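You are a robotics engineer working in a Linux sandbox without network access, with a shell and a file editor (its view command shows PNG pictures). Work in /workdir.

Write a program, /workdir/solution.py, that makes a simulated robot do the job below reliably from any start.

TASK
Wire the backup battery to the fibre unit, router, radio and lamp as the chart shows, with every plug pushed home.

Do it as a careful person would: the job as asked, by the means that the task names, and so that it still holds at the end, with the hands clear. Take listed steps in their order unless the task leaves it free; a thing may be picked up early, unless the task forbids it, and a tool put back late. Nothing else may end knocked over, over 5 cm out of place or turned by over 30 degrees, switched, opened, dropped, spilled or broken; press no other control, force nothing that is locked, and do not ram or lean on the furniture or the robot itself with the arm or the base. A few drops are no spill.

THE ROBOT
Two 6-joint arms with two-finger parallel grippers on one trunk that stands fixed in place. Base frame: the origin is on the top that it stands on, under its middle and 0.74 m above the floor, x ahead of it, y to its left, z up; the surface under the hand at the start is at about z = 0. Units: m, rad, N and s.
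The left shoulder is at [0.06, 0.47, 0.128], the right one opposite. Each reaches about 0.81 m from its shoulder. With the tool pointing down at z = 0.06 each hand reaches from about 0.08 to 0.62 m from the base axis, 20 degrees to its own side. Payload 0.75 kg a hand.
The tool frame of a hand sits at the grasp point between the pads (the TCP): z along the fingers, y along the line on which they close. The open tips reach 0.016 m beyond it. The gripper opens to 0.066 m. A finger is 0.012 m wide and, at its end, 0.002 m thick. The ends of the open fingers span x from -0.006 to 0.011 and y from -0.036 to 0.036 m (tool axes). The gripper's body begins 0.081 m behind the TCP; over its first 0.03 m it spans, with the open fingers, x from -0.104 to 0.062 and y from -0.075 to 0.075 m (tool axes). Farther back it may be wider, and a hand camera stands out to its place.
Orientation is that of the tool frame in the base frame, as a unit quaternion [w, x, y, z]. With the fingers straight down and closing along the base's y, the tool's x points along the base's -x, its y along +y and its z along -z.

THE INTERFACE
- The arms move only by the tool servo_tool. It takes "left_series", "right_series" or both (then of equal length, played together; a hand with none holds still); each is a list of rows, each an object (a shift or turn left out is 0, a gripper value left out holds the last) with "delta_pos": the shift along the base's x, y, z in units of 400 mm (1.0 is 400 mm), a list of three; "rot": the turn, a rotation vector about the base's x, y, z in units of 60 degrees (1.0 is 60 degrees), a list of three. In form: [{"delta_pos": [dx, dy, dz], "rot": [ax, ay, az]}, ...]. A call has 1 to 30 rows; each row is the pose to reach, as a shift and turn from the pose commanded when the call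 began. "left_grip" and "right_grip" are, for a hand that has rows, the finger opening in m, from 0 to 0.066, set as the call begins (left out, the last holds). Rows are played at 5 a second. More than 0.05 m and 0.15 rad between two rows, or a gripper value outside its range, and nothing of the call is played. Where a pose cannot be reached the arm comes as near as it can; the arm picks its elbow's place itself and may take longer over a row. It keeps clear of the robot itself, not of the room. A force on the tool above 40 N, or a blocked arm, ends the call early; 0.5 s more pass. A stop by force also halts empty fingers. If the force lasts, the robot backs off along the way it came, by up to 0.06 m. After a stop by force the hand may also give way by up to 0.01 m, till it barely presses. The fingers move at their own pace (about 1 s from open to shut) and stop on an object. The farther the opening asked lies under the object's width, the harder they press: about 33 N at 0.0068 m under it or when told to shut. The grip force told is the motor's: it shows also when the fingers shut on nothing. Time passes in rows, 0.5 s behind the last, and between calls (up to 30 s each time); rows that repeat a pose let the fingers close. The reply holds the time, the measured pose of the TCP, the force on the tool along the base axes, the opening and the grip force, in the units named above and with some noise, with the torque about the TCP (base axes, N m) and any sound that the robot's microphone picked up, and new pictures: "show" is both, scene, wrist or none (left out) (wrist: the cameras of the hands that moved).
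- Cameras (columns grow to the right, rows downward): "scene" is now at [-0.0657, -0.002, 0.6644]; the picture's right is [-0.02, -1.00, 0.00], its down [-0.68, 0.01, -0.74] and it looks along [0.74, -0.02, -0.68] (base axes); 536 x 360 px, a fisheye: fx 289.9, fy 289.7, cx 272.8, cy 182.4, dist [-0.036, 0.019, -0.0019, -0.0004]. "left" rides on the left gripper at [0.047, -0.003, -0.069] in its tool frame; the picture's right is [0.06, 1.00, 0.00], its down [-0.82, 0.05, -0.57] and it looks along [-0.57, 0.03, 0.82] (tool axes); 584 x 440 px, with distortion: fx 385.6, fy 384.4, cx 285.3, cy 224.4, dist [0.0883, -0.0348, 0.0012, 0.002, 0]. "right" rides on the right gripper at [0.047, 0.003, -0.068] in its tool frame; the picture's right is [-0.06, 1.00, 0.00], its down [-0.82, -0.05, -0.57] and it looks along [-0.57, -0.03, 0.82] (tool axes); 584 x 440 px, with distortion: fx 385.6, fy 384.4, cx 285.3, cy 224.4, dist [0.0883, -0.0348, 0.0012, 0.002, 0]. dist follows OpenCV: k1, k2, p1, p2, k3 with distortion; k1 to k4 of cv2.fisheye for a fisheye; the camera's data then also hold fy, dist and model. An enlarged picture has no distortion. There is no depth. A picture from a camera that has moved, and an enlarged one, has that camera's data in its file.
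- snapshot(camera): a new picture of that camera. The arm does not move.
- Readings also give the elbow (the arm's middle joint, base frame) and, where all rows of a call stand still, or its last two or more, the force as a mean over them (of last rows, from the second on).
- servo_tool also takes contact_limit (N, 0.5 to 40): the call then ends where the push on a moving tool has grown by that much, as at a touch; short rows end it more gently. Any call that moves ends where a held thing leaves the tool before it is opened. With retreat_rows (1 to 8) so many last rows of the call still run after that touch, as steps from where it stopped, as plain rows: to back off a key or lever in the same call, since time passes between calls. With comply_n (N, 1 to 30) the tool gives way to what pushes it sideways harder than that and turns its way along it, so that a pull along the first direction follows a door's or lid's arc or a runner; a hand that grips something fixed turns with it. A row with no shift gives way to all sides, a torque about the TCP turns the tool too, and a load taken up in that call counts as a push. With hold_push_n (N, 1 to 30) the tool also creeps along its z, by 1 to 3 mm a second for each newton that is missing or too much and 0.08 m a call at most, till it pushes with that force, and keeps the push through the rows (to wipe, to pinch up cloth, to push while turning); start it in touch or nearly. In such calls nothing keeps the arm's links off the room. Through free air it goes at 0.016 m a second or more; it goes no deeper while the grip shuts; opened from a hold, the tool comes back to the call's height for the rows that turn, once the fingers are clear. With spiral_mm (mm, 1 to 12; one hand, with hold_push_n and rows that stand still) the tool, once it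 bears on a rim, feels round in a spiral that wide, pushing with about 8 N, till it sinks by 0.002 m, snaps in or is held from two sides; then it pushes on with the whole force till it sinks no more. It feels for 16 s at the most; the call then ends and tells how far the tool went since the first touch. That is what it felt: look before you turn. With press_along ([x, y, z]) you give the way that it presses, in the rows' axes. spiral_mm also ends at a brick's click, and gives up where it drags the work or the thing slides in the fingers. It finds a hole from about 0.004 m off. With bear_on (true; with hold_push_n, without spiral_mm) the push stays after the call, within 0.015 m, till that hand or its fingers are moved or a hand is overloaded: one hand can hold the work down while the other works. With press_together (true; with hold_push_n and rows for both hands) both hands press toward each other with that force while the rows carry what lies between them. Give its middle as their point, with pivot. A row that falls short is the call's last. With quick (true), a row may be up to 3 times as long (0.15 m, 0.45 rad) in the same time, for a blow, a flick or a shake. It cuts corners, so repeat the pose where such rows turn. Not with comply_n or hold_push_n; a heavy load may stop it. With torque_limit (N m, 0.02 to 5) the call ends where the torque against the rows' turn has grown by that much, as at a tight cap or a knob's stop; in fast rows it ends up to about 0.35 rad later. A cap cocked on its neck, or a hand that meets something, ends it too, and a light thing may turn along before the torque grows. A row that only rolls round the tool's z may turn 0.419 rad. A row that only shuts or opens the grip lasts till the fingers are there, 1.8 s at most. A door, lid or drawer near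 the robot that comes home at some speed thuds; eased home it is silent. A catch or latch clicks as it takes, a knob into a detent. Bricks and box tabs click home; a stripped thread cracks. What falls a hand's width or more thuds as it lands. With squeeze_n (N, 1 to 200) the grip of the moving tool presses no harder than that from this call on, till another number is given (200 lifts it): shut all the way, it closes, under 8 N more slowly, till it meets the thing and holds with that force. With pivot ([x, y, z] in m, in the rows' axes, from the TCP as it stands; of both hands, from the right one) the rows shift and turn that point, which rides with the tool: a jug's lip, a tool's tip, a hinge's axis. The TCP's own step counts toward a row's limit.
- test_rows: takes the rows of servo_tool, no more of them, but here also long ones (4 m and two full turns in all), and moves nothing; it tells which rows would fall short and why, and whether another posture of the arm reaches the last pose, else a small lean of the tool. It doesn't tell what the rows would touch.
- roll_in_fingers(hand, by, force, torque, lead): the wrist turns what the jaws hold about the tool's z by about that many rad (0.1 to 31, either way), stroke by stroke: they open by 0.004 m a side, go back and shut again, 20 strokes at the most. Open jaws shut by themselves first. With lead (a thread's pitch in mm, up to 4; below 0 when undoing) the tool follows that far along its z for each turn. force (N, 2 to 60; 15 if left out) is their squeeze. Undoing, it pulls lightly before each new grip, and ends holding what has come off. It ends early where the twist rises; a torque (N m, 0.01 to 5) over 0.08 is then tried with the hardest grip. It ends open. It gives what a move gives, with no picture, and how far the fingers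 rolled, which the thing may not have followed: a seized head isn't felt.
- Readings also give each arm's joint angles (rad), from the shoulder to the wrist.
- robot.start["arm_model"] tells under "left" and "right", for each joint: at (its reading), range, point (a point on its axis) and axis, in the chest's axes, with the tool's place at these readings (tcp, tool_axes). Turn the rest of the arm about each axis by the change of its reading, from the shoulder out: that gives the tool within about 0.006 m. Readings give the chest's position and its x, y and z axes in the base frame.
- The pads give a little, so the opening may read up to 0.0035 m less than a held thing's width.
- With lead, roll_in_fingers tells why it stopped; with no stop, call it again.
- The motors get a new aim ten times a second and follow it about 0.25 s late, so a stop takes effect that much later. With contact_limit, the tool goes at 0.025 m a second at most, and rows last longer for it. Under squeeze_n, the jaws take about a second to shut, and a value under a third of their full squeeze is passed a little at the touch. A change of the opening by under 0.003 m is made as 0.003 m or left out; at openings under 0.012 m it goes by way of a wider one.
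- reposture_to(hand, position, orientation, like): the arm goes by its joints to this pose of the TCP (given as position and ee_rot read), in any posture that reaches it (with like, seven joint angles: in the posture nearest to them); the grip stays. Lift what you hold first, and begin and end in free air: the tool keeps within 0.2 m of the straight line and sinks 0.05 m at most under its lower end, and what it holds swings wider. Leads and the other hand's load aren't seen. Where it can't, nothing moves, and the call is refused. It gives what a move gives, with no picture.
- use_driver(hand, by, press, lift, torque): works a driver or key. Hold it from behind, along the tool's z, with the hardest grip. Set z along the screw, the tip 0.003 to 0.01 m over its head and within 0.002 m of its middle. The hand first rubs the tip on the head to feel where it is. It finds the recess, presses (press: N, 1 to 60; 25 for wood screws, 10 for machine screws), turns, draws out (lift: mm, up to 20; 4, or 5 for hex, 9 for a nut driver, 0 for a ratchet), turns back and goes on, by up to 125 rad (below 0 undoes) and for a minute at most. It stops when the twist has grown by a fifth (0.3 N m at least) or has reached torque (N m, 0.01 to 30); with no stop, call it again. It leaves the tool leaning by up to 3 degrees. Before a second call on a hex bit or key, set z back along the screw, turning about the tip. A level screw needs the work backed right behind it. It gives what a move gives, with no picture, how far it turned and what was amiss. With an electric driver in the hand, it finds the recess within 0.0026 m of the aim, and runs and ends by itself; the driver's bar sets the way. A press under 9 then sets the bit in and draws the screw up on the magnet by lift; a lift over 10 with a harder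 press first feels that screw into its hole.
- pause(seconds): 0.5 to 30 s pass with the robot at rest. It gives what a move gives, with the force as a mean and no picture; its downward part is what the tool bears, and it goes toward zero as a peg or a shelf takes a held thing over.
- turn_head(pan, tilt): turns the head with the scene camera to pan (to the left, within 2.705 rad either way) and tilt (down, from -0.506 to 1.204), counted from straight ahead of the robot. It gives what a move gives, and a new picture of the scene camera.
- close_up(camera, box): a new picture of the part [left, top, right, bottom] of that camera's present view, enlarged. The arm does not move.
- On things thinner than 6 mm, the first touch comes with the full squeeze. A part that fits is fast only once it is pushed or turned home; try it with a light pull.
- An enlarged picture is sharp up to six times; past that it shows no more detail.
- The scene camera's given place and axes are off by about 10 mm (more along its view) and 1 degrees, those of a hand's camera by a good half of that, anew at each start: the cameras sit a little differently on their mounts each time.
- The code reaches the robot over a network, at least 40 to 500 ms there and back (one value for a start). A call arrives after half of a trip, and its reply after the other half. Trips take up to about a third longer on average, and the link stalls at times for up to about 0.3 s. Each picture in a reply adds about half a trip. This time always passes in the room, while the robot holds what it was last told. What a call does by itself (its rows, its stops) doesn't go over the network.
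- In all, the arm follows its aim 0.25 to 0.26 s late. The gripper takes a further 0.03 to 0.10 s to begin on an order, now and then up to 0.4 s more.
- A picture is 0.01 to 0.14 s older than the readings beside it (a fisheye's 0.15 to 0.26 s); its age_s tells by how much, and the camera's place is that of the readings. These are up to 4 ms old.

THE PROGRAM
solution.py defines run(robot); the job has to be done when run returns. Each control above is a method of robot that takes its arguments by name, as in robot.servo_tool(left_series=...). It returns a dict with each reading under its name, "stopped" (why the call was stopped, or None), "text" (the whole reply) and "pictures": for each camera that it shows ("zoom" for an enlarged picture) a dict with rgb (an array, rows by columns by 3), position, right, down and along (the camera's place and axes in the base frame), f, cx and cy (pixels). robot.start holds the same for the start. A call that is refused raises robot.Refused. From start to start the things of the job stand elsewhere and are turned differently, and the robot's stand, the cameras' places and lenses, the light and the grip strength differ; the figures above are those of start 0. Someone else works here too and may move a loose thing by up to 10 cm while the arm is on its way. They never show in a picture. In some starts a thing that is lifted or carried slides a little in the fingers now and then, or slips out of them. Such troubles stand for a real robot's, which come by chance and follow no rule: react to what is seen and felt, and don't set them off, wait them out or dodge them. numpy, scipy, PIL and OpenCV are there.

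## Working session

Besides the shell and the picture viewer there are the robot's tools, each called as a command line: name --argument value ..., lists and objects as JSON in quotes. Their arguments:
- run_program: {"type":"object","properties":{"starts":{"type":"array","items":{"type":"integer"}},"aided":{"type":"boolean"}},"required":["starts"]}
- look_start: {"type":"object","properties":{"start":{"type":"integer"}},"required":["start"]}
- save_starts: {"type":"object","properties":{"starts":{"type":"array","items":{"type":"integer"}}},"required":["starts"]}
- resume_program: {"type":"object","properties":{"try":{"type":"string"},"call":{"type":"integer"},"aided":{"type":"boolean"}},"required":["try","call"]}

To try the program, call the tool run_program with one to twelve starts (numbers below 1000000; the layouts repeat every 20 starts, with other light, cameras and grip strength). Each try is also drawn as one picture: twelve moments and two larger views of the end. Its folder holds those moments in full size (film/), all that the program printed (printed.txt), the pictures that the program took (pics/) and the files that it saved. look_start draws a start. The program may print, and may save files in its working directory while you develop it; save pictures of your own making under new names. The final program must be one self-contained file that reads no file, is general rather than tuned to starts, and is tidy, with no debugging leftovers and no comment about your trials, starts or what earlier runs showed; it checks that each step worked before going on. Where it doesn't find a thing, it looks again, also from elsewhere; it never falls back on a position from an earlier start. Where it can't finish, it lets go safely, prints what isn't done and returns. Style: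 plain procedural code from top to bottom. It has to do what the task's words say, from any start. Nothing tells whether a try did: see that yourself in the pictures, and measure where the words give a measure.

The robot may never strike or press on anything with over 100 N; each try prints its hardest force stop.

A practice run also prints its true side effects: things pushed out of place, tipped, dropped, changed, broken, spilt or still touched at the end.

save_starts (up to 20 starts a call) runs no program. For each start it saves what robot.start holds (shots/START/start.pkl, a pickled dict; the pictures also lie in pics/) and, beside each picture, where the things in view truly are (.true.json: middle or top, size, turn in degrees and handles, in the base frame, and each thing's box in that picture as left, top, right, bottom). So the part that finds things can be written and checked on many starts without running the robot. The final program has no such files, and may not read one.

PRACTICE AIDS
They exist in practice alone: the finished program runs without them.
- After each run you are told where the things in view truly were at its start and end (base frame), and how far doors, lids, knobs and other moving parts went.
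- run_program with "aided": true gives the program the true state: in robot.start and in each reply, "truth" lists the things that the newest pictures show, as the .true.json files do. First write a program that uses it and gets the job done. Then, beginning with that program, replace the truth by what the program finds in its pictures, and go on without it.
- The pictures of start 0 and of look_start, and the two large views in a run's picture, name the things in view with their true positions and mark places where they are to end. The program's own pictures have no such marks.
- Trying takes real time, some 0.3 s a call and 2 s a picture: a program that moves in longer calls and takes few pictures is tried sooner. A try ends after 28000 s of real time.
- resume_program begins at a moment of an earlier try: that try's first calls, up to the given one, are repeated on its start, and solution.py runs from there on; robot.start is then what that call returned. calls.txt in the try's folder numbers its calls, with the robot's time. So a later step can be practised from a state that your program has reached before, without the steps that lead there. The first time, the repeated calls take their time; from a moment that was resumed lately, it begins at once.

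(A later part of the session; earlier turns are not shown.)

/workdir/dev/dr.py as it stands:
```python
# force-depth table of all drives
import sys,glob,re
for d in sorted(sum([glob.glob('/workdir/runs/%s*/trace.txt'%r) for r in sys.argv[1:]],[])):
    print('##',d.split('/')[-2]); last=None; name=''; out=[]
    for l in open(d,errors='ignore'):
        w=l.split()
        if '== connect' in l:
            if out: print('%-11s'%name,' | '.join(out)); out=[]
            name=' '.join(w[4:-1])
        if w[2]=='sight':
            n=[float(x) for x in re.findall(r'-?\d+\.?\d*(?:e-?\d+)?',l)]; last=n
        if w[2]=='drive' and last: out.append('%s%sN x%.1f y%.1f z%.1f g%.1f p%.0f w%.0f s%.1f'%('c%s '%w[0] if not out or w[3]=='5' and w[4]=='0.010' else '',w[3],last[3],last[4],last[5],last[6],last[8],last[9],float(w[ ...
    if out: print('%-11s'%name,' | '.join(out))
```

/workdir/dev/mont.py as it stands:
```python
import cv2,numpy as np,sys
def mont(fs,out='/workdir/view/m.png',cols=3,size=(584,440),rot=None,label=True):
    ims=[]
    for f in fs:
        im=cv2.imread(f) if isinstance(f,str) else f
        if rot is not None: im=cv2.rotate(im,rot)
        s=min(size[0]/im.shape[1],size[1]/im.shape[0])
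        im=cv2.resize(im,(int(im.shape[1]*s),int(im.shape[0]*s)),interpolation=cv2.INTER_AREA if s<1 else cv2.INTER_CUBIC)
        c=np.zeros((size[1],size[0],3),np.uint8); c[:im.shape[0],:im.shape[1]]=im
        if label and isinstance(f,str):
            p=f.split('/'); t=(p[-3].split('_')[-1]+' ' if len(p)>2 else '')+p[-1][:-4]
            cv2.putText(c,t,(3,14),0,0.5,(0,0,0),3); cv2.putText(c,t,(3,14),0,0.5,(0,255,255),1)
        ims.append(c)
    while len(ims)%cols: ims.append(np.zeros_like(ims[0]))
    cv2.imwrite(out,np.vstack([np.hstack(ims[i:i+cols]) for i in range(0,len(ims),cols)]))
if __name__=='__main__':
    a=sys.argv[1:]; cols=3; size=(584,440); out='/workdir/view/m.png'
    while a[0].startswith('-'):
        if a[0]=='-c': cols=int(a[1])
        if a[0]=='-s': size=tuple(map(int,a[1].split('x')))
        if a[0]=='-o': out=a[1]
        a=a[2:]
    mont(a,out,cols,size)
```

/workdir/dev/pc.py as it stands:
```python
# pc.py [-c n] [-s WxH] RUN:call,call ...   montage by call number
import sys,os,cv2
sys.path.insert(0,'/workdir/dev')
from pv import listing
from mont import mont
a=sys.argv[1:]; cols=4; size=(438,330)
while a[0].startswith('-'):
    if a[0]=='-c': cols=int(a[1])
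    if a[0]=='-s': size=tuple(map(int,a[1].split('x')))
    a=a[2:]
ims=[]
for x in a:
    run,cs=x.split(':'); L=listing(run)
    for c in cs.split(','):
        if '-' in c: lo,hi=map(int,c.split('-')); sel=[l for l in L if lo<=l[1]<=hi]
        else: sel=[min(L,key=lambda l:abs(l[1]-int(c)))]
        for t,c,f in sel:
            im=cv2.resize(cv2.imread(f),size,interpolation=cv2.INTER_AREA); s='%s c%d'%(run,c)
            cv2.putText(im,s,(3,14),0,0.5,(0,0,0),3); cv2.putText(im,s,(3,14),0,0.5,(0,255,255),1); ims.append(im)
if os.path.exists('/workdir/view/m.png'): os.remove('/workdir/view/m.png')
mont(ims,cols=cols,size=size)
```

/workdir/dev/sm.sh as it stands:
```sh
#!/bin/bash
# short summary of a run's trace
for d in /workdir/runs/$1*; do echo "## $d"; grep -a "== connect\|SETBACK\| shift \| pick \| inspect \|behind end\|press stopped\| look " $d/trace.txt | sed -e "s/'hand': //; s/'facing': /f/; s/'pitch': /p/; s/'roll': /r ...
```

run_program --starts '[2,3,4,5]'

```text
start 2: the program ran to its end; ended at 2032 s after 1246 calls; force stops 2, the hardest at 40 N; side effects: none; picture: runs/034_start2/film.png
truly, at the start (base frame, m): yellow lead middle [0.389, -0.006, 0.003]; yellow round plug middle [0.445, 0.232, 0.006], turned -14.0 degrees; yellow round plug middle [0.351, -0.249, 0.006], turned 171.0 degrees; blue lead middle [0.4, 0.02, 0.004]; blue round plug middle [0.385, -0.208, 0.006], turned 152.0 degrees; white lead middle [0.56, -0.055, 0.003]; white flat plug middle [0.547, -0.301, 0.005], turned 177.0 degrees; white small flat plug middle [0.573, 0.189, 0.005], turned -3.0 degrees; orange lead middle [0.471, -0.139, 0.003]; orange flat plug middle [0.496, -0.379, 0.005], turned 180.0 degrees
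truly, at the end (base frame, m): yellow lead middle [0.375, -0.273, 0.042]; yellow round plug middle [0.329, -0.42, 0.042], turned 91.0 degrees; blue lead middle [0.408, -0.116, 0.026]; white lead middle [0.453, 0.054, 0.017]; white flat plug middle [0.331, -0.047, 0.041], turned 85.0 degrees; orange lead middle [0.469, 0.123, 0.014]; orange flat plug middle [0.414, 0.003, 0.008], turned 89.0 degrees
Setback: the orange plug cannot be taken this way
Setback: the orange plug cannot be taken this way
Setback: the blue plug cannot be taken this way
Setback: the blue plug cannot be taken this way
Setback: the orange plug sits badly in the fingers
Not done: the plugs of USB B, USB A, 9 V, 12 V, router, fibre unit, radio, lamp

start 3: the program ran to its end; ended at 1015 s after 720 calls; force stops 3, the hardest at 40 N; side effects: none; picture: runs/034_start3/film.png
truly, at the start (base frame, m): yellow lead middle [0.427, -0.039, 0.003]; yellow round plug middle [0.381, 0.201, 0.006], turned 11.0 degrees; blue lead middle [0.526, 0.119, 0.003]; blue round plug middle [0.542, 0.364, 0.006], turned -5.0 degrees; blue round plug middle [0.504, -0.125, 0.006], turned 172.0 degrees; white lead middle [0.49, -0.087, 0.002]; white flat plug middle [0.428, -0.321, 0.005], turned 163.0 degrees; white small flat plug middle [0.576, 0.135, 0.005], turned -22.0 degrees; orange lead middle [0.448, 0.103, 0.003]; orange flat plug middle [0.468, -0.141, 0.005], turned -175.0 degrees; orange round plug middle [0.427, 0.348, 0.006], turned 5.0 degrees
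truly, at the end (base frame, m): yellow lead middle [0.441, -0.182, 0.018]; blue lead middle [0.452, -0.075, 0.024]; white lead middle [0.452, 0.129, 0.021]; white small flat plug middle [0.331, 0.23, 0.043], turned 90.0 degrees; orange lead middle [0.441, 0.232, 0.019]; orange round plug middle [0.329, 0.375, 0.042], turned 90.0 degrees
Setback: the orange plug cannot be taken this way
All eight plugs are home.

start 4: the program ran to its end; ended at 973 s after 689 calls; force stops 0; side effects: none; picture: runs/034_start4/film.png
truly, at the start (base frame, m): yellow lead middle [0.344, 0.04, 0.004]; yellow round plug middle [0.351, 0.283, 0.006], turned -8.0 degrees; yellow round plug middle [0.315, -0.199, 0.006], turned 165.0 degrees; blue lead middle [0.494, 0.003, 0.003]; blue round plug middle [0.578, 0.229, 0.006], turned -31.0 degrees; blue round plug middle [0.458, -0.24, 0.006], turned 174.0 degrees; white lead middle [0.538, 0.033, 0.003]; white flat plug middle [0.523, -0.201, 0.005], turned 165.0 degrees; white small flat plug middle [0.531, 0.268, 0.005], turned -13.0 degrees; orange lead middle [0.336, 0.113, 0.003]; orange flat plug middle [0.378, -0.128, 0.006], turned -160.0 degrees; orange round plug middle [0.324, 0.356, 0.006], turned -4.0 degrees
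truly, at the end (base frame, m): yellow lead middle [0.391, -0.233, 0.019]; yellow round plug middle [0.279, -0.37, 0.042], turned 90.0 degrees; blue lead middle [0.401, -0.123, 0.024]; white lead middle [0.402, 0.079, 0.021]; orange lead middle [0.39, 0.178, 0.019]; orange round plug middle [0.279, 0.325, 0.042], turned 90.0 degrees
All eight plugs are home.

start 5: the program ran to its end; ended at 1938 s after 1550 calls; force stops 4, the hardest at 40 N; side effects: none; picture: runs/034_start5/film.png
truly, at the start (base frame, m): yellow lead middle [0.406, -0.082, 0.003]; yellow round plug middle [0.427, 0.163, 0.006], turned -6.0 degrees; yellow round plug middle [0.379, -0.325, 0.006], turned 175.0 degrees; blue lead middle [0.394, -0.098, 0.003]; blue round plug middle [0.341, 0.13, 0.006], turned -3.0 degrees; blue round plug middle [0.44, -0.325, 0.006], turned 173.0 degrees; white lead middle [0.485, 0.011, 0.003]; white flat plug middle [0.498, -0.235, 0.005], turned -177.0 degrees; white small flat plug middle [0.471, 0.254, 0.005], turned 3.0 degrees; orange lead middle [0.36, 0.006, 0.003]; orange flat plug middle [0.332, -0.239, 0.005], turned 176.0 degrees; orange round plug middle [0.361, 0.251, 0.006], turned 10.0 degrees
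truly, at the end (base frame, m): yellow lead middle [0.529, -0.305, 0.004]; yellow round plug middle [0.458, -0.107, 0.006], turned 73.0 degrees; blue lead middle [0.522, -0.294, 0.005]; blue round plug middle [0.469, -0.079, 0.006], turned -129.0 degrees; white lead middle [0.466, 0.092, 0.011]; white flat plug middle [0.33, -0.045, 0.043], turned 90.0 degrees; white small flat plug middle [0.448, 0.314, 0.005], turned 20.0 degrees; orange lead middle [0.49, 0.129, 0.013]; orange flat plug middle [0.33, 0.005, 0.043], turned 91.0 degrees; orange round plug middle [0.5, 0.349, 0.006], turned 28.0 degrees

Setback: row 1 steps farther than a row can; nothing moved
Setback: row 1 steps farther than a row can; nothing moved
Setback: row 1 steps farther than a row can; nothing moved
Setback: row 1 steps farther than a row can; nothing moved
Setback: row 1 steps farther than a row can; nothing moved
Setback: row 1 steps farther than a row can; nothing moved
Setback: row 1 steps farther than a row can; nothing moved
Setback: row 1 steps farther than a row can; nothing moved
Setback: row 1 steps farther than a row can; nothing moved
Setback: row 1 steps farther than a row can; nothing moved
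Setback: row 1 steps farther than a row can; nothing moved
Setback: row 1 steps farther than a row can; nothing moved
Setback: row 1 steps farther than a row can; nothing moved
Setback: row 1 steps farther than a row can; nothing moved
Setback: row 1 steps farther than a row can; nothing moved
Setback: row 1 steps farther than a row can; nothing moved
Setback: row 1 steps farther than a row can; nothing moved
Setback: row 1 steps farther than a row can; nothing moved
Setback: row 1 steps farther than a row can; nothing moved
Setback: row 1 steps farther than a row can; nothing moved
Setback: row 1 steps farther than a row can; nothing moved
Setback: row 1 steps farther than a row can; nothing moved
Setback: row 1 steps farther than a row can; nothing moved
Setback: row 1 steps farther than a row can; nothing moved
Setback: row 1 steps farther than a row can; nothing moved
Setback: row 1 steps farther than a row can; nothing moved
Setback: row 1 steps farther than a row can; nothing moved
Setback: row 1 steps farther than a row can; nothing moved
Setback: row 1 steps farther than a row can; nothing moved
Setback: row 1 steps farther than a row can; nothing moved
Setback: row 1 steps farther than a row can; nothing moved
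Setback: row 1 steps farther than a row can; nothing moved
Setback: row 1 steps farther than a row can; nothing moved
Setback: row 1 steps farther than a row can; nothing moved
Setback: row 1 steps farther than a row can; nothing moved
Setback: row 1 steps farther than a row can; nothing moved
Setback: row 1 steps farther than a row can; nothing moved
Setback: row 1 steps farther than a row can; nothing moved
Setback: row 1 steps farther than a row can; nothing moved
Setback: row 1 steps farther than a row can; nothing moved
Setback: row 1 steps farther than a row can; nothing moved
Not done: the plugs of USB B, USB A, 9 V, 12 V, router, fibre unit, radio, lamp
```

```bash
cd /workdir && python3 dev/dr.py 034 | sed -e 's/\.\([0-9]\) s/.\1 s/g' | cut -c1-330; dev/sm.sh 034_start2 | grep -v "== connect" | cut -c1-130
```

```text
## 034_start2
USB A       c303 2N x0.5 y0.2 z0.2 g8.1 p0 w-0 s0.1 | 5N x2.3 y0.4 z0.4 g6.2 p0 w-0 s0.1 | 8N x4.2 y0.1 z0.3 g4.4 p0 w-0 s0.1 | 11N x9.1 y-0.2 z0.1 g-0.2 p-0 w-0 s0.1 | 14N x9.6 y-0.2 z-0.3 g-0.4 p0 w-0 s0.1
9 V         c354 2N x1.1 y-0.0 z-0.6 g8.5 p2 w0 s-0.0 | 5N x3.3 y-0.0 z-0.7 g6.4 p2 w-0 s-0.1 | 8N x3.5 y-0.1 z0.0 g5.3 p2 w-0 s-0.1 | 11N x4.6 y-0.1 z-0.1 g4.3 p2 w-1 s-0.0 | 14N x8.8 y0.1 z-0.0 g0.2 p1 w-1 s0.1 | 17N x8.8 y0.1 z0.1 g0.3 p0 w-1 s0.5
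12 V        c480 2N x0.4 y0.1 z-0.2 g9.2 p-0 w-0 s-0.1 | 5N x3.1 y0.0 z0.0 g6.4 p-1 w0 s-0.2 | 8N x5.0 y0.2 z-0.0 g4.5 p-1 w-0 s-0.2 | 11N x9.3 y0.2 z-0.0 g0.1 p-0 w-0 s-0.1 | 14N x9.3 y0.1 z-0.0 g0.1 p-0 w-0 s-0.0
router      c607 2N x0.3 y0.0 z-0.0 g9.1 p-0 w-0 s-0.1 | 5N x2.2 y0.0 z0.1 g7.2 p-1 w-0 s-0.2 | 8N x4.1 y0.0 z0.0 g5.4 p-1 w-1 s-0.3 | 11N x5.6 y0.1 z-0.1 g4.1 p-1 w-1 s-0.2 | 14N x8.9 y0.1 z0.1 g0.2 p0 w-0 s0.1 | 17N x9.2 y0.4 z-0.1 g0.1 p0 w-0 s5.5
fibre unit  c681 2N x1.1 y-0.0 z-0.4 g8.5 p1 w0 s-0.2 | 5N x3.9 y-0.0 z-0.4 g5.7 p1 w-0 s-0.2 | 8N x5.1 y0.0 z0.0 g3.9 p1 w-0 s0.0 | 11N x9.1 y0.0 z-0.0 g0.0 p0 w-0 s0.4 | 14N x9.1 y0.0 z0.2 g0.1 p-1 w-0 s4.1
radio       c756 2N x-0.3 y-0.2 z-0.0 g6.8 p0 w0 s-0.1 | 5N x1.6 y-0.3 z-0.0 g5.0 p-0 w0 s-0.0 | 8N x2.8 y-0.4 z-0.1 g3.9 p-0 w0 s-0.1 | 11N x4.0 y-0.1 z0.2 g2.2 p-0 w1 s-0.0 | 14N x7.8 y0.0 z-0.3 g-0.6 p-0 w0 s-0.1 | 17N x6.9 y-0.1 z0.1 g-0.5 p-0 w1 s-0.0
lamp        c831 2N x0.7 y0.1 z-0.4 g8.8 p1 w0 s0.0 | 5N x3.7 y0.1 z-0.5 g5.9 p1 w1 s0.0 | 8N x5.5 y0.0 z0.0 g3.4 p1 w1 s0.3 | 11N x8.7 y0.1 z0.1 g0.2 p1 w1 s0.2 | 14N x9.1 y0.1 z-0.1 g0.1 p1 w1 s0.9
## 034_start3
USB B       c186 2N x0.8 y0.2 z-0.1 g8.4 p0 w0 s-0.1 | 5N x3.4 y0.5 z-0.2 g5.9 p-0 w0 s-0.2 | 8N x4.5 y-0.1 z0.0 g4.5 p0 w1 s-0.2 | 11N x7.4 y-0.1 z0.4 g1.1 p0 w1 s-0.1 | 14N x9.7 y-0.6 z-0.2 g-0.4 p0 w1 s-0.0 | 17N x9.3 y-0.0 z0.0 g-0.4 p0 w1 s0.0
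USB A       c265 2N x0.3 y-0.2 z0.1 g8.5 p0 w0 s0.0 | 5N x3.0 y-0.2 z-0.1 g5.3 p3 w0 s0.3 | 8N x4.0 y-0.0 z-0.3 g4.3 p4 w0 s0.3 | 11N x5.1 y-0.1 z-0.0 g3.3 p3 w1 s0.4 | 14N x9.2 y-0.6 z0.3 g-0.2 p-1 w0 s1.1 | 17N x9.0 y0.3 z0.5 g-0.1 p-2 w0 s3.5
9 V         c321 2N x1.2 y-0.4 z-0.9 g8.6 p3 w-1 s0.1 | 5N x4.6 y-0.4 z-0.9 g5.1 p3 w-1 s0.1 | 8N x8.9 y-0.2 z-0.2 g0.0 p2 w-1 s0.2 | 11N x8.6 y-0.2 z0.0 g0.1 p2 w-2 s0.2
12 V        c369 2N x0.7 y-0.1 z-0.5 g8.8 p1 w-0 s-0.1 | 5N x3.3 y-0.2 z-0.5 g6.3 p1 w-0 s-0.1 | 8N x4.0 y-0.0 z-0.0 g5.0 p1 w-1 s-0.0 | 11N x4.8 y-0.0 z0.0 g3.9 p1 w-3 s0.2 | 14N x9.0 y-0.2 z-0.2 g0.0 p1 w-2 s0.4 | 17N x8.3 y-0.0 z0.3 g0.2 p1 w-2 s0.9
router      c443 2N x0.8 y0.1 z-0.3 g9.0 p-0 w0 s-0.4 | 5N x3.6 y0.1 z-0.2 g5.5 p1 w-0 s-0.3 | 8N x7.1 y0.1 z-0.2 g2.0 p2 w-0 s-0.1 | 11N x8.9 y0.1 z-0.1 g0.1 p1 w-1 s-0.0 | 14N x8.7 y0.2 z0.2 g0.1 p1 w-1 s2.4
fibre unit  c515 2N x0.6 y-0.0 z-0.4 g8.7 p2 w0 s-0.3 | 5N x3.3 y-0.1 z-0.4 g6.1 p1 w-0 s-0.2 | 8N x4.8 y0.0 z-0.1 g4.2 p1 w-1 s-0.1 | 11N x8.8 y-0.0 z0.0 g0.0 p1 w-1 s0.2 | 14N x9.2 y0.4 z0.1 g0.2 p-1 w-1 s6.3
radio       c590 2N x0.0 y0.3 z-0.1 g6.1 p2 w0 s0.1 | 5N x1.9 y0.6 z-0.2 g4.4 p2 w0 s0.1 | 8N x3.8 y-0.1 z0.1 g2.1 p2 w1 s0.1 | 11N x4.2 y-0.1 z-0.0 g1.9 p2 w1 s0.1 | 14N x6.6 y-0.1 z0.0 g-0.6 p1 w0 s0.2 | 17N x6.7 y0.0 z-0.0 g-0.5 p1 w0 s0.4
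lamp        c665 2N x0.5 y0.1 z-0.4 g8.8 p2 w-1 s-0.2 | 5N x3.3 y0.1 z-0.5 g6.2 p1 w-0 s-0.1 | 8N x4.2 y-0.0 z0.2 g4.2 p2 w0 s0.2 | 11N x8.9 y0.0 z-0.1 g0.1 p1 w0 s0.2 | 14N x9.1 y-0.1 z0.0 g0.1 p0 w0 s5.4
## 034_start4
USB B       c155 2N x0.8 y0.1 z-0.1 g8.3 p0 w-0 s-0.1 | 5N x2.4 y-0.3 z0.3 g6.3 p-0 w-0 s-0.0 | 8N x2.9 y-0.1 z0.1 g5.8 p0 w0 s-0.0 | 11N x5.2 y-0.1 z0.5 g3.1 p0 w0 s-0.0 | 14N x9.7 y-0.0 z-0.2 g-0.4 p-0 w0 s0.0 | 17N x9.5 y-0.0 z0.1 g-0.3 p-1 w0 s0.3
USB A       c235 2N x0.3 y-0.3 z0.1 g8.5 p0 w0 s0.1 | 5N x2.9 y-0.2 z0.2 g5.9 p0 w1 s0.1 | 8N x4.9 y-0.1 z0.2 g3.8 p-0 w1 s0.1 | 11N x9.2 y0.0 z0.0 g-0.2 p0 w1 s0.1 | 14N x9.1 y-0.0 z0.0 g-0.2 p0 w1 s0.1
9 V         c288 2N x0.7 y0.7 z-0.1 g8.7 p-0 w-0 s-0.0 | 5N x4.5 y0.0 z-0.7 g5.2 p2 w-1 s0.0 | 8N x5.0 y0.1 z-0.1 g3.8 p2 w-1 s0.0 | 11N x9.1 y0.0 z-0.3 g0.0 p2 w-1 s0.3 | 14N x8.6 y-0.2 z0.2 g0.3 p0 w-1 s0.6
12 V        c340 2N x0.7 y0.1 z-0.4 g9.0 p0 w-0 s-0.2 | 5N x3.2 y0.1 z-0.4 g6.3 p1 w-0 s-0.2 | 8N x3.6 y0.2 z0.2 g5.1 p1 w-0 s-0.2 | 11N x4.9 y0.1 z-0.1 g4.4 p1 w-1 s-0.1 | 14N x8.9 y-0.1 z-0.0 g-0.1 p2 w-1 s0.7 | 17N x9.3 y-0.2 z0.1 g0.1 p-1 w-0 s4.9
router      c415 2N x0.3 y0.1 z-0.3 g9.3 p0 w0 s0.1 | 5N x2.9 y0.1 z-0.3 g6.6 p1 w-0 s0.1 | 8N x4.6 y0.2 z-0.0 g4.5 p1 w-1 s0.1 | 11N x8.8 y0.1 z-0.1 g0.5 p0 w-1 s0.0 | 14N x8.8 y-0.0 z0.1 g0.2 p0 w-1 s1.5
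fibre unit  c487 2N x0.8 y0.0 z-0.1 g8.2 p1 w-1 s-0.2 | 5N x3.7 y-0.0 z-0.2 g5.6 p1 w-1 s-0.3 | 8N x5.1 y-0.0 z0.1 g3.7 p1 w-1 s-0.2 | 11N x9.4 y-0.0 z-0.1 g0.2 p-0 w-0 s0.4 | 14N x9.4 y-0.0 z0.1 g0.1 p-1 w-0 s8.5
radio       c562 2N x-0.2 y-0.6 z0.0 g6.6 p0 w0 s-0.0 | 5N x1.5 y-0.1 z0.4 g4.3 p-0 w1 s-0.1 | 8N x2.5 y-0.4 z0.2 g3.7 p-0 w1 s-0.0 | 11N x4.5 y-0.3 z1.0 g0.4 p-0 w1 s-0.0 | 14N x8.8 y0.2 z-0.8 g-0.7 p-1 w1 s-0.0
lamp        c634 2N x0.4 y0.1 z-0.1 g8.8 p1 w0 s-0.1 | 5N x3.4 y0.1 z-0.2 g6.1 p0 w0 s-0.0 | 8N x7.6 y-0.0 z0.1 g1.5 p0 w0 s0.1 | 11N x8.9 y0.0 z-0.0 g0.2 p1 w0 s0.3 | 14N x8.9 y-0.0 z0.1 g0.2 p0 w0 s2.1
## 034_start5
USB B       c196 2N x0.4 y-0.4 z-0.0 g8.6 p0 w-0 s0.1 | 5N x3.0 y-0.2 z0.0 g5.9 p0 w-0 s0.1 | 8N x4.4 y-0.1 z0.2 g4.2 p0 w0 s0.1 | 11N x4.8 y-0.1 z0.0 g4.0 p1 w1 s0.1 | 14N x7.2 y-0.0 z-0.1 g1.7 p1 w1 s0.2 | 17N x7.2 y-0.1 z-0.2 g1.6 p1 w0 s0.2
USB A       c290 2N x0.4 y1.3 z-0.0 g8.8 p-1 w-0 s0.1 | 5N x3.0 y0.3 z-0.1 g6.4 p-1 w-0 s-0.0 | 8N x4.2 y0.2 z0.3 g4.7 p-1 w-1 s0.0 | 11N x4.7 y0.1 z0.1 g4.1 p-0 w-1 s0.1 | 14N x8.1 y0.1 z0.9 g-0.3 p1 w-1 s0.3 | 17N x10.3 y-0.2 z1.4 g-3.1 p1 w-0 s0.3
## /workdir/runs/034_start2
41 82 look left 0.2254 []
43 85 look left 0.075 [[0.4626 0.099 1.557]]
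46 90 shift [0.4625 0.100 0.003] 76.97 to [0.5176 0.4255 0.006] 76.97 {'left', f0, p0, r0}
49 94 pick orange round {'left', f0, p0, r0} [0.4726 0.1008 0.007] 77.21 0.000 0
63 121 look left 0.2254 [[0.5546 0.1954 1.591]]
66 124 shift [0.5563 0.1922 -0.007] 88.83 to [0.4276 0.4254 0.005] 88.83 {'left', f0, p0, r0}
69 129 pick white small {'left', f0, p0, r0} [0.5674 0.1911 0.006] 87.8 0.000 0
84 158 look right -0.3746 [[0.3566 -0.2476 1.595]]
87 162 shift [0.3576 -0.2479 0.009] -101.8 to [0.5176 -0.5745 0.006] -101.8 {'right', f0, p0, r0}
90 166 pick yellow round {'right', f0, p0, r-10} [0.3494 -0.2588 0.009] -101.5 -0.005 5
104 194 look right -0.3746 [[0.4756 -0.2596 1.481]]
107 198 shift [0.4748 -0.2567 0.008] -97.21 to [0.4276 -0.5746 0.006] -97.21 {'right', f0, p0, r0}
110 202 pick blue round {'right', f0, p0, r0} [0.4683 -0.258 0.008] -96.83 0.008 23
124 229 look right -0.075 [[0.4656 -0.1036 1.144]]
127 234 look right -0.2246 [[0.4756 -0.1946 1.582]]
130 237 shift [0.4754 -0.194 0.005] -78.71 to [0.4426 0.015 0.005] -177.8 {'right', f0, p10, r-10}
133 242 pick orange flat {'right', f0, p0, r0} [0.4704 -0.1958 0.006] -77.93 0.008 7
148 272 look right 0.015 [[0.4436 0.015 1.568]]
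151 275 shift [0.4472 0.015 0.006] -178.5 to [0.4576 0.045 0.005] -152.9 {'left', f0, p0, r0}
158 288 pick orange flat {'left', f0, p0, r10} [0.4393 0.021 0.010] -173.9 0.008 2
172 316 look left 0.045 [[0.4596 0.041 1.583]]
175 319 shift [0.4593 0.042 0.007] -165.9 to [0.3976 0.015 0.005] -156 {'left', f0, p-10, r10}
179 328 pick orange flat {'left', f0, p0, r10} [0.4687 0.041 0.018] -166.9 -0.009 11
193 356 look left 0.015 [[0.3716 0.002 1.593]]
196 359 shift [0.3765 0.006 0.011] -169.6 to [0.4426 0.060 0.005] -155.1 {'left', f0, p0, r0}
200 369 pick orange flat {'left', f0, p-10, r10} [0.3869 0.006 0.021] -169.7 -0.005 17
214 396 look left 0.060 [[0.4296 0.053 1.6]]
218 402 pick orange flat {'left', f180, p8, r0, l0} [0.4432 0.055 0.013] -169.7 -0.005 34
218 402 SETBACK the orange plug cannot be taken this way
222 408 shift [0.4432 0.055 0.013] -169.7 to [0.4426 0.090 0.005] -155.1 {'left', f0, p0, r0}
226 416 pick orange flat {'left', f0, p0, r0} [0.4392 0.054 0.012] -169.8 0.008 0
240 443 look left 0.090 [[0.4406 0.086 1.569]]
244 448 pick orange flat {'left', f180, p8, r0, l0} [0.4536 0.087 0.013] -175.9 -0.005 39
244 448 SETBACK the orange plug cannot be taken this way
252 465 look right -0.075 [[0.5486 -0.056 1.6]]
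255 468 shift [0.5462 -0.048 0.001] -70.75 to [0.4726 -0.050 0.005] 136 {'right', f0, p10, r0}
258 473 pick white flat {'right', f0, p30, r10} [0.5358 -0.038 0.000] -70.69 -0.009 0
273 508 look right -0.050 [[0.4516 -0.045 1.6] [0.4796 -0.056 1.143]]
277 512 pick white flat {'right', f180, p11, r8, l0} [0.4581 -0.052 0.005] 162.3 -0.005 0
320 555 inspect USB A {'right', f180, p18, r0, l20} 0.9635 [12.74 2.2 -1.514] [-0.010 -1.008 1.173]
323 558 look right -0.075 [[0.4696 -0.1016 1.585]]
328 566 pick yellow round {'right', f180, p18, r0, l0} [0.4653 -0.1034 0.001] 79.1 -0.005 0
367 606 press stopped 17 
374 613 inspect 9 V {'right', f180, p18, r0, l0} 0.9864 [12 2.183 -1.262] [-0.001 0.1514 -1.033]
377 617 look right -0.075 [[0.5966 0.022 1.544]]
380 620 shift [0.5978 0.022 0.004] -26.6 to [0.3976 0.049 0.006] 136 {'left', f0, p-10, r20}
387 635 pick blue round {'left', f0, p-30, r-10} [0.591 0.046 0.006] -20.21 0.008 0
402 668 look left 0.049 [[0.3886 0.043 1.6]]
409 683 shift [0.3919 0.045 0.010] -164 to [0.4426 -0.1006 0.006] 148.5 {'right', f0, p0, r0}
414 695 pick blue round {'right', f0, p0, r-30} [0.4039 0.036 0.000] -167.6 -0.009 0
428 723 look right -0.1006 [[0.4756 -0.040 1.505]]
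431 726 shift [0.4762 -0.039 0.013] -132.3 to [0.4426 -0.1006 0.006] 140.6 {'right', f0, p0, r0}
435 734 pick blue round {'right', f0, p20, r0} [0.4691 -0.040 0.009] -135.1 0.008 13
450 767 look right -0.1006 [[0.4706 -0.087 1.519]]
454 771 pick blue round {'right', f180, p14, r0, l0} [0.4696 -0.088 0.009] 175.2 -0.005 0
497 814 inspect 12 V {'right', f180, p18, r0, l10} 0.973 [12.13 1.594 -0.964] [-0.001 -0.7185 0.186]
500 819 look right -0.5746 []
502 822 look right -0.4246 [[0.4566 -0.2816 1.399]]
505 826 shift [0.4553 -0.2776 0.002] -72.49 to [0.4126 -0.279 0.006] 136 {'right', f0, p0, r0}
508 830 pick blue round {'right', f0, p0, r0} [0.4469 -0.283 0.005] -71.94 -0.009 52
523 862 look right -0.279 [[0.4226 -0.272 1.269]]
527 867 pick blue round {'right', f180, p18, r0, l0} [0.4226 -0.2773 0.010] -175 -0.005 45
527 867 SETBACK the blue plug cannot be taken this way
531 874 shift [0.4226 -0.2773 0.010] -175 to [0.4426 -0.309 0.006] 151.2 {'right', f0, p0, r0}
535 884 pick blue round {'right', f0, p0, r0} [0.422 -0.2766 0.007] -175.5 -0.005 1
550 916 look right -0.309 [[0.4656 -0.271 1.391]]
555 921 pick blue round {'right', f180, p18, r-10, l0} [0.4615 -0.2728 0.012] -160.2 -0.005 50
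555 921 SETBACK the blue plug cannot be taken this way
559 929 shift [0.4615 -0.2728 0.012] -160.2 to [0.4126 -0.309 0.006] 147.5 {'right', f0, p0, r0}
563 939 pick blue round {'right', f0, p0, r0} [0.4586 -0.2729 0.007] -159.9 0.004 0
577 969 look right -0.309 [[0.4166 -0.304 1.455]]
581 974 pick blue round {'right', f180, p18, r0, l0} [0.4161 -0.3091 0.009] 165.5 -0.005 0
627 1018 inspect router {'right', f180, p18, r0, l0} 0.7918 [10.61 1.777 0.7562] [-0.001 -2.327 0.065]
630 1022 look right -0.5745 [[0.3996 -0.4945 1.6]]
633 1026 shift [0.4006 -0.4943 0.011] -66.98 to [0.4276 -0.4211 0.006] 136 {'right', f0, p0, r0}
636 1029 pick yellow round {'right', f0, p0, r0} [0.3975 -0.5041 0.007] -67.1 -0.005 0
651 1061 look right -0.4211 [[0.4166 -0.4481 1.57]]
655 1066 pick yellow round {'right', f180, p18, r-20, l0} [0.4236 -0.4524 0.014] -171.3 -0.005 0
698 1109 inspect fibre unit {'right', f180, p18, r0, l0} 0.9938 [10.22 1.776 -0.6614] [0.001 -0.4752 -0.3563]
703 1119 look left 0.4254 [[0.4446 0.3124 1.558]]
706 1123 shift [0.4456 0.3108 0.007] 111.7 to [0.4276 0.1296 0.005] -136 {'left', f0, p0, r0}
710 1130 pick white small {'left', f0, p0, r0} [0.4479 0.319 0.004] 112.2 -0.005 0
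725 1162 look left 0.1296 [[0.3896 0.1606 1.58]]
730 1168 pick white small {'left', f180, p26, r0, l0} [0.4089 0.1585 0.017] -157.7 -0.005 0
769 1207 press stopped 17 
776 1214 inspect radio {'left', f180, p18, r0, l0} 0.9578 [9.964 0.5938 -1.017] [0.000 0.4809 0.1165]
779 1218 look left 0.4255 [[0.4746 0.3105 1.6]]
782 1221 shift [0.4742 0.31 0.007] 101 to [0.4276 0.2706 0.006] -136 {'left', f0, p0, r0}
786 1228 pick orange round {'left', f0, p0, r0} [0.476 0.3182 0.007] 101.5 -0.005 0
801 1260 look left 0.2706 [[0.3916 0.3046 1.6]]
805 1266 pick orange round {'left', f180, p22, r10, l0} [0.4042 0.3051 0.008] 159.4 -0.005 0
848 1309 inspect lamp {'left', f180, p18, r0, l0} 0.9741 [12.58 0.5709 -1.867] [0.002 0.6065 0.448]
851 1314 look left 0.087 []
857 1328 look right -0.063 [[0.3806 -0.053 1.378]]
860 1331 shift [0.3797 -0.055 0.008] -159.8 to [0.4426 0.015 0.005] -157.5 {'right', f180, p0, r20}
863 1335 pick orange flat {'right', f180, p10, r0} [0.379 -0.064 0.008] -158.8 0.004 82
876 1359 look right 0.015 [[0.4346 -0.024 1.535] [0.5036 0.1084 1.114]]
879 1362 shift [0.4358 -0.025 0.003] -163.6 to [0.4426 0.015 0.005] -156.6 {'right', f0, p10, r-10}
883 1369 pick orange flat {'right', f0, p10, r-10} [0.4375 -0.029 0.005] -164.4 -0.005 0
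897 1397 look right 0.015 [[0.4356 -0.007 1.6] [0.5056 0.1144 1.119]]
900 1400 shift [0.4366 -0.006 0.003] -170.9 to [0.4426 0.030 0.005] -154.8 {'right', f180, p-10, r10}
903 1403 pick orange flat {'right', f180, p0, r10} [0.4369 -0.010 0.002] -170.7 0.008 10
920 1438 look left 0.030 [[0.4266 0.036 1.575]]
923 1440 shift [0.4301 0.038 0.008] 175.2 to [0.4576 0.045 0.005] -151.3 {'left', f0, p0, r0}
928 1450 pick orange flat {'left', f0, p0, r10} [0.438 0.038 0.016] 174.2 0.004 5
942 1478 look left 0.045 [[0.4506 0.040 1.584]]
945 1481 shift [0.4521 0.041 0.005] -178.4 to [0.3976 0.015 0.005] -152.9 {'left', f0, p-10, r10}
949 1490 pick orange flat {'left', f0, p0, r10} [0.4605 0.040 0.015] -179.5 0.004 4
963 1518 look left 0.015 [[0.3876 0.003 1.595]]
966 1520 shift [0.3899 0.006 0.010] -173.5 to [0.4426 0.030 0.005] -154.1 {'left', f0, p0, r10}
971 1533 pick orange flat {'left', f0, p0, r20} [0.3996 0.007 0.014] -173.7 -0.005 0
985 1560 look left 0.030 [[0.4226 0.016 1.561]]
988 1563 shift [0.4257 0.017 0.009] -176.5 to [0.4426 0.030 0.005] -153.4 {'left', f0, p0, r10}
992 1570 pick orange flat {'left', f0, p0, r10} [0.4331 0.018 0.015] -177.7 -0.005 0
1009 1605 inspect USB A {'right', f180, p18, r0, l20} 0.9719 [11.04 2.331 -1.737] [-0.015 -5.213 0.3199]
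1020 1624 press stopped 17 
1020 1624  behind end [9.609 0.4204 1.17] [5.2 5.4 -2.1]
1025 1632 inspect USB A {'right', f180, p18, r0, l20} 0.9796 [12.29 2.841 -1.692] [0.004 -0.1373 -3.454]
1028 1634 inspect 9 V {'right', f180, p18, r0, l0} 0.9884 [11.81 2.095 -1.065] [-0.004 -2.322 0.1734]
1031 1636 inspect 12 V {'right', f180, p18, r0, l10} 0.9627 [12.11 2.314 -0.8056] [-0.028 -1.217 2.591]
1034 1639 inspect router {'right', f180, p18, r0, l0} 0.8644 [10.58 2.088 -0.7415] [-0.017 -0.7874 2.454]
1037 1642 inspect fibre unit {'right', f180, p18, r0, l0} 0.9896 [11.68 2.265 -0.6132] [0.004 -1.639 -0.3048]
1043 1654 inspect radio {'left', f180, p18, r0, l0} 0.9769 [9.276 0.6146 -1.064] [-0.051 -3.592 1.639]
1046 1656 inspect lamp {'left', f180, p18, r0, l0} 0.9575 [13.24 0.7905 -1.999] [0.006 -1.348 -0.5482]
1049 1660 look left 0.030 [[0.4226 0.018 1.584]]
1052 1662 shift [0.4256 0.019 0.009] -177.4 to [0.4426 0.030 0.005] -153.2 {'left', f0, p0, r10}
1056 1669 pick orange flat {'left', f0, p0, r10} [0.4331 0.020 0.015] -178.6 -0.005 0
1070 1696 look left 0.030 [[0.4206 0.017 1.595]]
1073 1699 shift [0.4241 0.018 0.008] -178.1 to [0.4426 0.030 0.005] -153 {'left', f0, p0, r10}
1077 1708 pick orange flat {'left', f0, p0, r10} [0.4318 0.019 0.015] -179.3 -0.005 0
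1091 1736 look left 0.030 [[0.4216 0.016 1.56]]
1098 1750 look right -0.1196 [[0.4396 0.011 1.149] [0.3326 0.047 1.103]]
1105 1764 look left 0.1804 []
1109 1775 look right -0.2696 []
1113 1785 look left 0.3304 []
1117 1796 look right -0.4196 []
1122 1808 look left 0.4804 []
1127 1820 look right -0.5696 []
1129 1825 look right -0.045 [[0.4426 0.011 1.6]]
1132 1828 shift [0.4458 0.010 0.007] 179 to [0.4576 0.030 0.005] -152.3 {'left', f0, p0, r10}
1138 1840 pick orange flat {'left', f0, p0, r20} [0.4358 0.017 0.018] -177.7 -0.005 0
1152 1868 look left 0.030 [[0.4396 0.019 1.583]]
1155 1870 shift [0.4409 0.021 0.007] -174.9 to [0.4576 0.045 0.005] -153.8 {'left', f0, p0, r0}
1159 1878 pick orange flat {'left', f0, p0, r10} [0.4483 0.020 0.015] -176.1 0.008 5
1173 1905 look left 0.045 [[0.4506 0.028 1.6]]
1176 1908 shift [0.4523 0.029 0.005] -173.1 to [0.3976 0.015 0.005] -154.2 {'left', f0, p-10, r10}
1180 1916 pick orange flat {'left', f0, p0, r10} [0.4606 0.028 0.015] -174.4 -0.005 0
1194 1944 look left 0.015 [[0.3786 0.004 1.6]]
1197 1946 shift [0.3832 0.007 0.009] -170.7 to [0.4276 0.030 0.005] -154.8 {'right', f0, p10, r-20}
1203 1959 pick orange flat {'right', f0, p0, r-20} [0.3971 -0.003 -0.001] -174.6 -0.005 0
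1219 1990 look left 0.030 [[0.4056 0.033 1.575]]
1223 1995 pick orange flat {'left', f180, p8, r-8, l0} [0.4188 0.035 0.016] 172.5 -0.005 0
1238 2014 SETBACK the orange plug sits badly in the fingers
```

```bash
cd /workdir && dev/sm.sh 034_start5 | grep -v "== connect" | cut -c1-130 | head -48; awk '$1>=1223 && $1<=1240' runs/034_start2/trace.txt | cut -c1-200
```

```text
## /workdir/runs/034_start5
41 92 look left 0.2223 [[0.3626 0.2473 1.598]]
44 96 shift [0.3639 0.2441 0.007] 101.3 to [0.5186 0.4221 0.006] 101.3 {'left', f0, p0, r0}
47 102 pick orange round {'left', f0, p-20, r20} [0.361 0.2515 0.008] 101.8 0.000 0
60 131 look left 0.2223 [[0.4736 0.2553 1.589]]
63 136 shift [0.4726 0.251 0.008] 94.99 to [0.4286 0.4222 0.005] 94.99 {'left', f0, p0, r0}
66 140 pick white small {'left', f0, p0, r0} [0.4704 0.2566 0.008] 95.51 0.008 0
81 173 look right -0.3777 [[0.3746 -0.3507 1.6]]
84 177 shift [0.3746 -0.3495 0.008] -91.49 to [0.5186 -0.5779 0.006] -91.49 {'right', f0, p0, r0}
87 182 pick yellow round {'right', f0, p0, r-10} [0.3792 -0.3297 0.008] -89.88 0.000 0
100 211 look right -0.3777 [[0.4386 -0.3617 1.6]]
103 215 shift [0.4389 -0.3603 0.008] -91.72 to [0.4286 -0.5778 0.006] -91.72 {'right', f0, p0, r0}
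106 220 pick blue round {'right', f0, p0, r0} [0.4429 -0.3442 0.008] -90.3 0.000 0
119 249 look right -0.078 [[0.4146 -0.1817 1.586] [0.4296 -0.1197 1.292]]
122 253 shift [0.4178 -0.1775 0.014] -106.9 to [0.4286 0.012 0.005] -170.8 {'right', f0, p0, r-20}
126 260 pick orange flat {'right', f0, p0, r0} [0.4099 -0.1624 0.008] -104.8 0.000 2
141 296 look right 0.012 [[0.4256 -0.009 1.553]]
144 301 shift [0.4328 -0.007 -0.002] -174.6 to [0.4286 0.027 0.005] -153.9 {'right', f0, p10, r-20}
148 309 pick orange flat {'right', f0, p0, r-10} [0.4296 0.011 0.003] -173.3 0.000 0
163 344 look right 0.027 [[0.4256 0.005 1.571]]
170 359 pick orange flat {'left', f180, p11, r-8, l0} [0.4284 0.030 0.008] -168.5 -0.005 0
209 405 press stopped 17 
216 414 inspect USB B {'left', f180, p18, r0, l-20} 0.9495 [6.387 -1.351 0.4621] [0.001 1.077 0.133]
227 439 press stopped 17 
227 439  behind end [10.31 -2.354 3.273] [-0.2 0.6 0.3]
232 446 inspect USB B {'left', f180, p18, r0, l-20} 0.9621 [8.405 -1.037 0.5576] [0.007 1.442 0.578]
239 463 look right -0.078 [[0.4876 -0.099 1.595]]
242 467 shift [0.4841 -0.089 0.003] -75.07 to [0.4286 -0.054 0.005] 136 {'right', f0, p0, r0}
245 473 pick white flat {'right', f0, p0, r0} [0.483 -0.076 0.005] -73.97 0.000 0
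260 509 look right -0.054 [[0.4166 -0.070 1.6] [0.4446 -0.081 1.113]]
264 514 pick white flat {'right', f180, p11, r0, l0} [0.4226 -0.056 0.004] 162.2 -0.005 0
303 563 press stopped 17 
310 572 inspect USB A {'right', f180, p18, r0, l20} 0.9721 [10.27 0.3113 -2.358] [-0.006 2.613 -0.2703]
313 576 look right -0.078 [[0.4326 -0.1237 1.6]]
317 583 pick yellow round {'right', f180, p18, r0, l0} [0.4263 -0.1074 0.003] 100.8 -0.005 113
317 583 SETBACK the yellow plug cannot be taken this way
321 593 shift [0.4263 -0.1074 0.003] 100.8 to [0.4736 -0.1542 0.006] 172.3 {'right', f0, p0, r0}
325 603 pick yellow round {'right', f0, p0, r0} [0.4291 -0.1055 0.005] 100.6 0.008 98
331 615 SETBACK the fingers missed the yellow plug
336 629 look right -0.1074 [[0.4316 -0.1234 1.59]]
339 633 shift [0.4324 -0.1233 0.009] 97.27 to [0.4736 -0.1542 0.006] 173.2 {'right', f0, p0, r0}
343 643 pick yellow round {'right', f0, p0, r0} [0.4297 -0.1048 0.006] 98.94 0.008 69
350 657 SETBACK the right arm stopped: 
355 671 look right -0.1233 [[0.4306 -0.1243 1.59]]
358 674 shift [0.4313 -0.1233 0.008] 96.75 to [0.4736 -0.1542 0.006] 173.3 {'right', f0, p0, r0}
362 685 pick yellow round {'right', f0, p0, r0} [0.43 -0.1049 0.006] 98.39 0.008 68
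369 698 SETBACK the right arm stopped: 
374 713 look right -0.1233 [[0.4376 -0.1193 1.58]]
1223 1995 recognise orange flat 1.485 0.9698 lead 1.485 [0.4188 0.035 0.016] bearing 172.5 tilt [0.4051 -13.17] 1
1223 1995 pick orange flat {'hand': 'left', 'facing': 180, 'pitch': 8, 'roll': -8, 'lean': 0, 'cost': np.float64(44.89803459804773)} [0.4188 0.035 0.016] 172.5 -0.005 0
1225 1997 recognise orange flat 1.512 0.973 lead 1.512 [0.4214 0.036 0.015] bearing 172.8 tilt [1.008 -13.55] 1
1228 2002  down [0.2602 0.2355 -0.7137] 0.028
1231 2006 held 0.9243 [-0.034 -0.005 12.29] [-22.92 0.021 14.56] [21.33 5.576 -1.118] 0.018
1233 2009 held 0.922 [-0.056 -0.010 12.36] [-22.95 0.001 14.59] [21.29 5.498 -1.063] 0.018
1235 2011  hole 0.8502
1235 2011  sight 0.984 miss [-23.49 7.299 -12.95] gap 51.39 [0.9183 -0.4761 0.5218] at [320.7 8.115 53.39] [-1.903 2.014 1.571] F [11.4 -11.3 -3]
1237 2014  hole 0.8589
1237 2014  sight 0.9687 miss [-19.87 -0.6272 0.6763] gap 27.86 [0.060 0.4425 -0.2192] at [319.4 7.699 53.57] [-1.908 2.447 1.584] F [10.2 -10.6 -3.5]
1238 2014 held 0.9171 [-0.070 -0.003 12.37] [-22.96 0.025 14.59] [21.2 5.467 -1.097] 0.018
1238 2014 SETBACK the orange plug sits badly in the fingers
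```

```bash
cd /workdir && awk '$1>=343 && $1<=400' runs/034_start5/trace.txt | cut -c1-200 | head -60; sed -n '345,356p' runs/034_start5/calls.txt | cut -c1-200; python3 dev/pc.py -c 4 034_start5:316,317,324,325,327,342,343,345 
```

```text
343 643 recognise yellow round 1.187 0.9268 lead 1.187 [0.4297 -0.1048 0.006] bearing 98.94 tilt [-1.703 0.3422] 3
343 643 pick yellow round {'hand': 'right', 'facing': 0, 'pitch': 0, 'roll': 0} [0.4297 -0.1048 0.006] 98.94 0.008 69
345 647 recognise yellow round 1.495 0.931 lead 1.495 [0.4315 -0.1035 0.006] bearing 98.98 tilt [-1.295 2.408] 1
348 653  down [0.4281 0.8332 -9.096] 0.016
350 657 SETBACK the right arm stopped: stopped in row 3 (right hand): the held thing left the tool; the commanded pose is now the measured one
352 661 == connect 9 V 661
355 671 look right -0.1233 [[0.4306 -0.1243 1.59]]
356 671 recognise yellow round 1.541 0.9965 lead 1.541 [0.4313 -0.1233 0.008] bearing 96.75 tilt [-4.171 4.381] 1
358 674 shift [0.4313 -0.1233 0.008] 96.75 to [0.4736 -0.1542 0.006] 173.3 {'hand': 'right', 'facing': 0, 'pitch': 0, 'roll': 0}
362 685 recognise yellow round 1.199 0.9338 lead 1.199 [0.43 -0.1049 0.006] bearing 98.39 tilt [-1.689 0.4499] 3
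362 685 pick yellow round {'hand': 'right', 'facing': 0, 'pitch': 0, 'roll': 0} [0.43 -0.1049 0.006] 98.39 0.008 68
364 688 recognise yellow round 1.493 0.9406 lead 1.493 [0.4318 -0.1037 0.006] bearing 98.42 tilt [-1.551 2.693] 1
367 694  down [0.4299 4.336 -8.332] 0.016
369 698 SETBACK the right arm stopped: stopped in row 3 (right hand): the held thing left the tool; the commanded pose is now the measured one
371 702 == connect 9 V 702.4
374 713 look right -0.1233 [[0.4376 -0.1193 1.58]]
375 713 recognise yellow round 1.485 0.9972 lead 1.485 [0.4369 -0.1218 0.008] bearing 95.02 tilt [-4.018 4.915] 1
377 716 shift [0.4369 -0.1218 0.008] 95.02 to [0.4736 -0.1542 0.006] 173.7 {'hand': 'right', 'facing': 0, 'pitch': 0, 'roll': 0}
381 727 recognise yellow round 1.197 0.9338 lead 1.197 [0.4355 -0.1049 0.006] bearing 96.62 tilt [-1.698 1.349] 3
381 727 pick yellow round {'hand': 'right', 'facing': 0, 'pitch': 0, 'roll': 0} [0.4355 -0.1049 0.006] 96.62 0.008 1
383 730 recognise yellow round 1.44 0.933 lead 1.44 [0.4376 -0.1036 0.006] bearing 96.68 tilt [-1.658 3.157] 1
386 736  down [-0.3439 1.19 -0.2927] 0.016
392 751 == connect 9 V 751.1
396 764 look right -0.1542 [[0.4866 -0.1072 1.595]]
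397 764 recognise yellow round 1.472 0.998 lead 1.472 [0.4867 -0.1095 0.005] bearing 111.2 tilt [-3.596 -1.656] 1
400 770 recognise yellow round 1.237 0.9959 lead 1.237 [0.4874 -0.097 0.005] bearing 112.7 tilt [-1.639 -1.977] 3
400 770 pick yellow round {'hand': 'right', 'facing': 180, 'pitch': 18, 'roll': 0, 'lean': 0, 'cost': np.float64(30.090831289519418)} [0.4874 -0.097 0.005] 112.7 -0.005 0
345 647.1 s close_up
346 649.5 s servo_tool
347 651.1 s servo_tool
348 653.1 s servo_tool
349 655.1 s servo_tool
350 656.8 s servo_tool
351 659.0 s servo_tool
352 661.0 s servo_tool
353 666.2 s servo_tool
354 670.8 s servo_tool
355 671.0 s snapshot
356 672.1 s close_up
```

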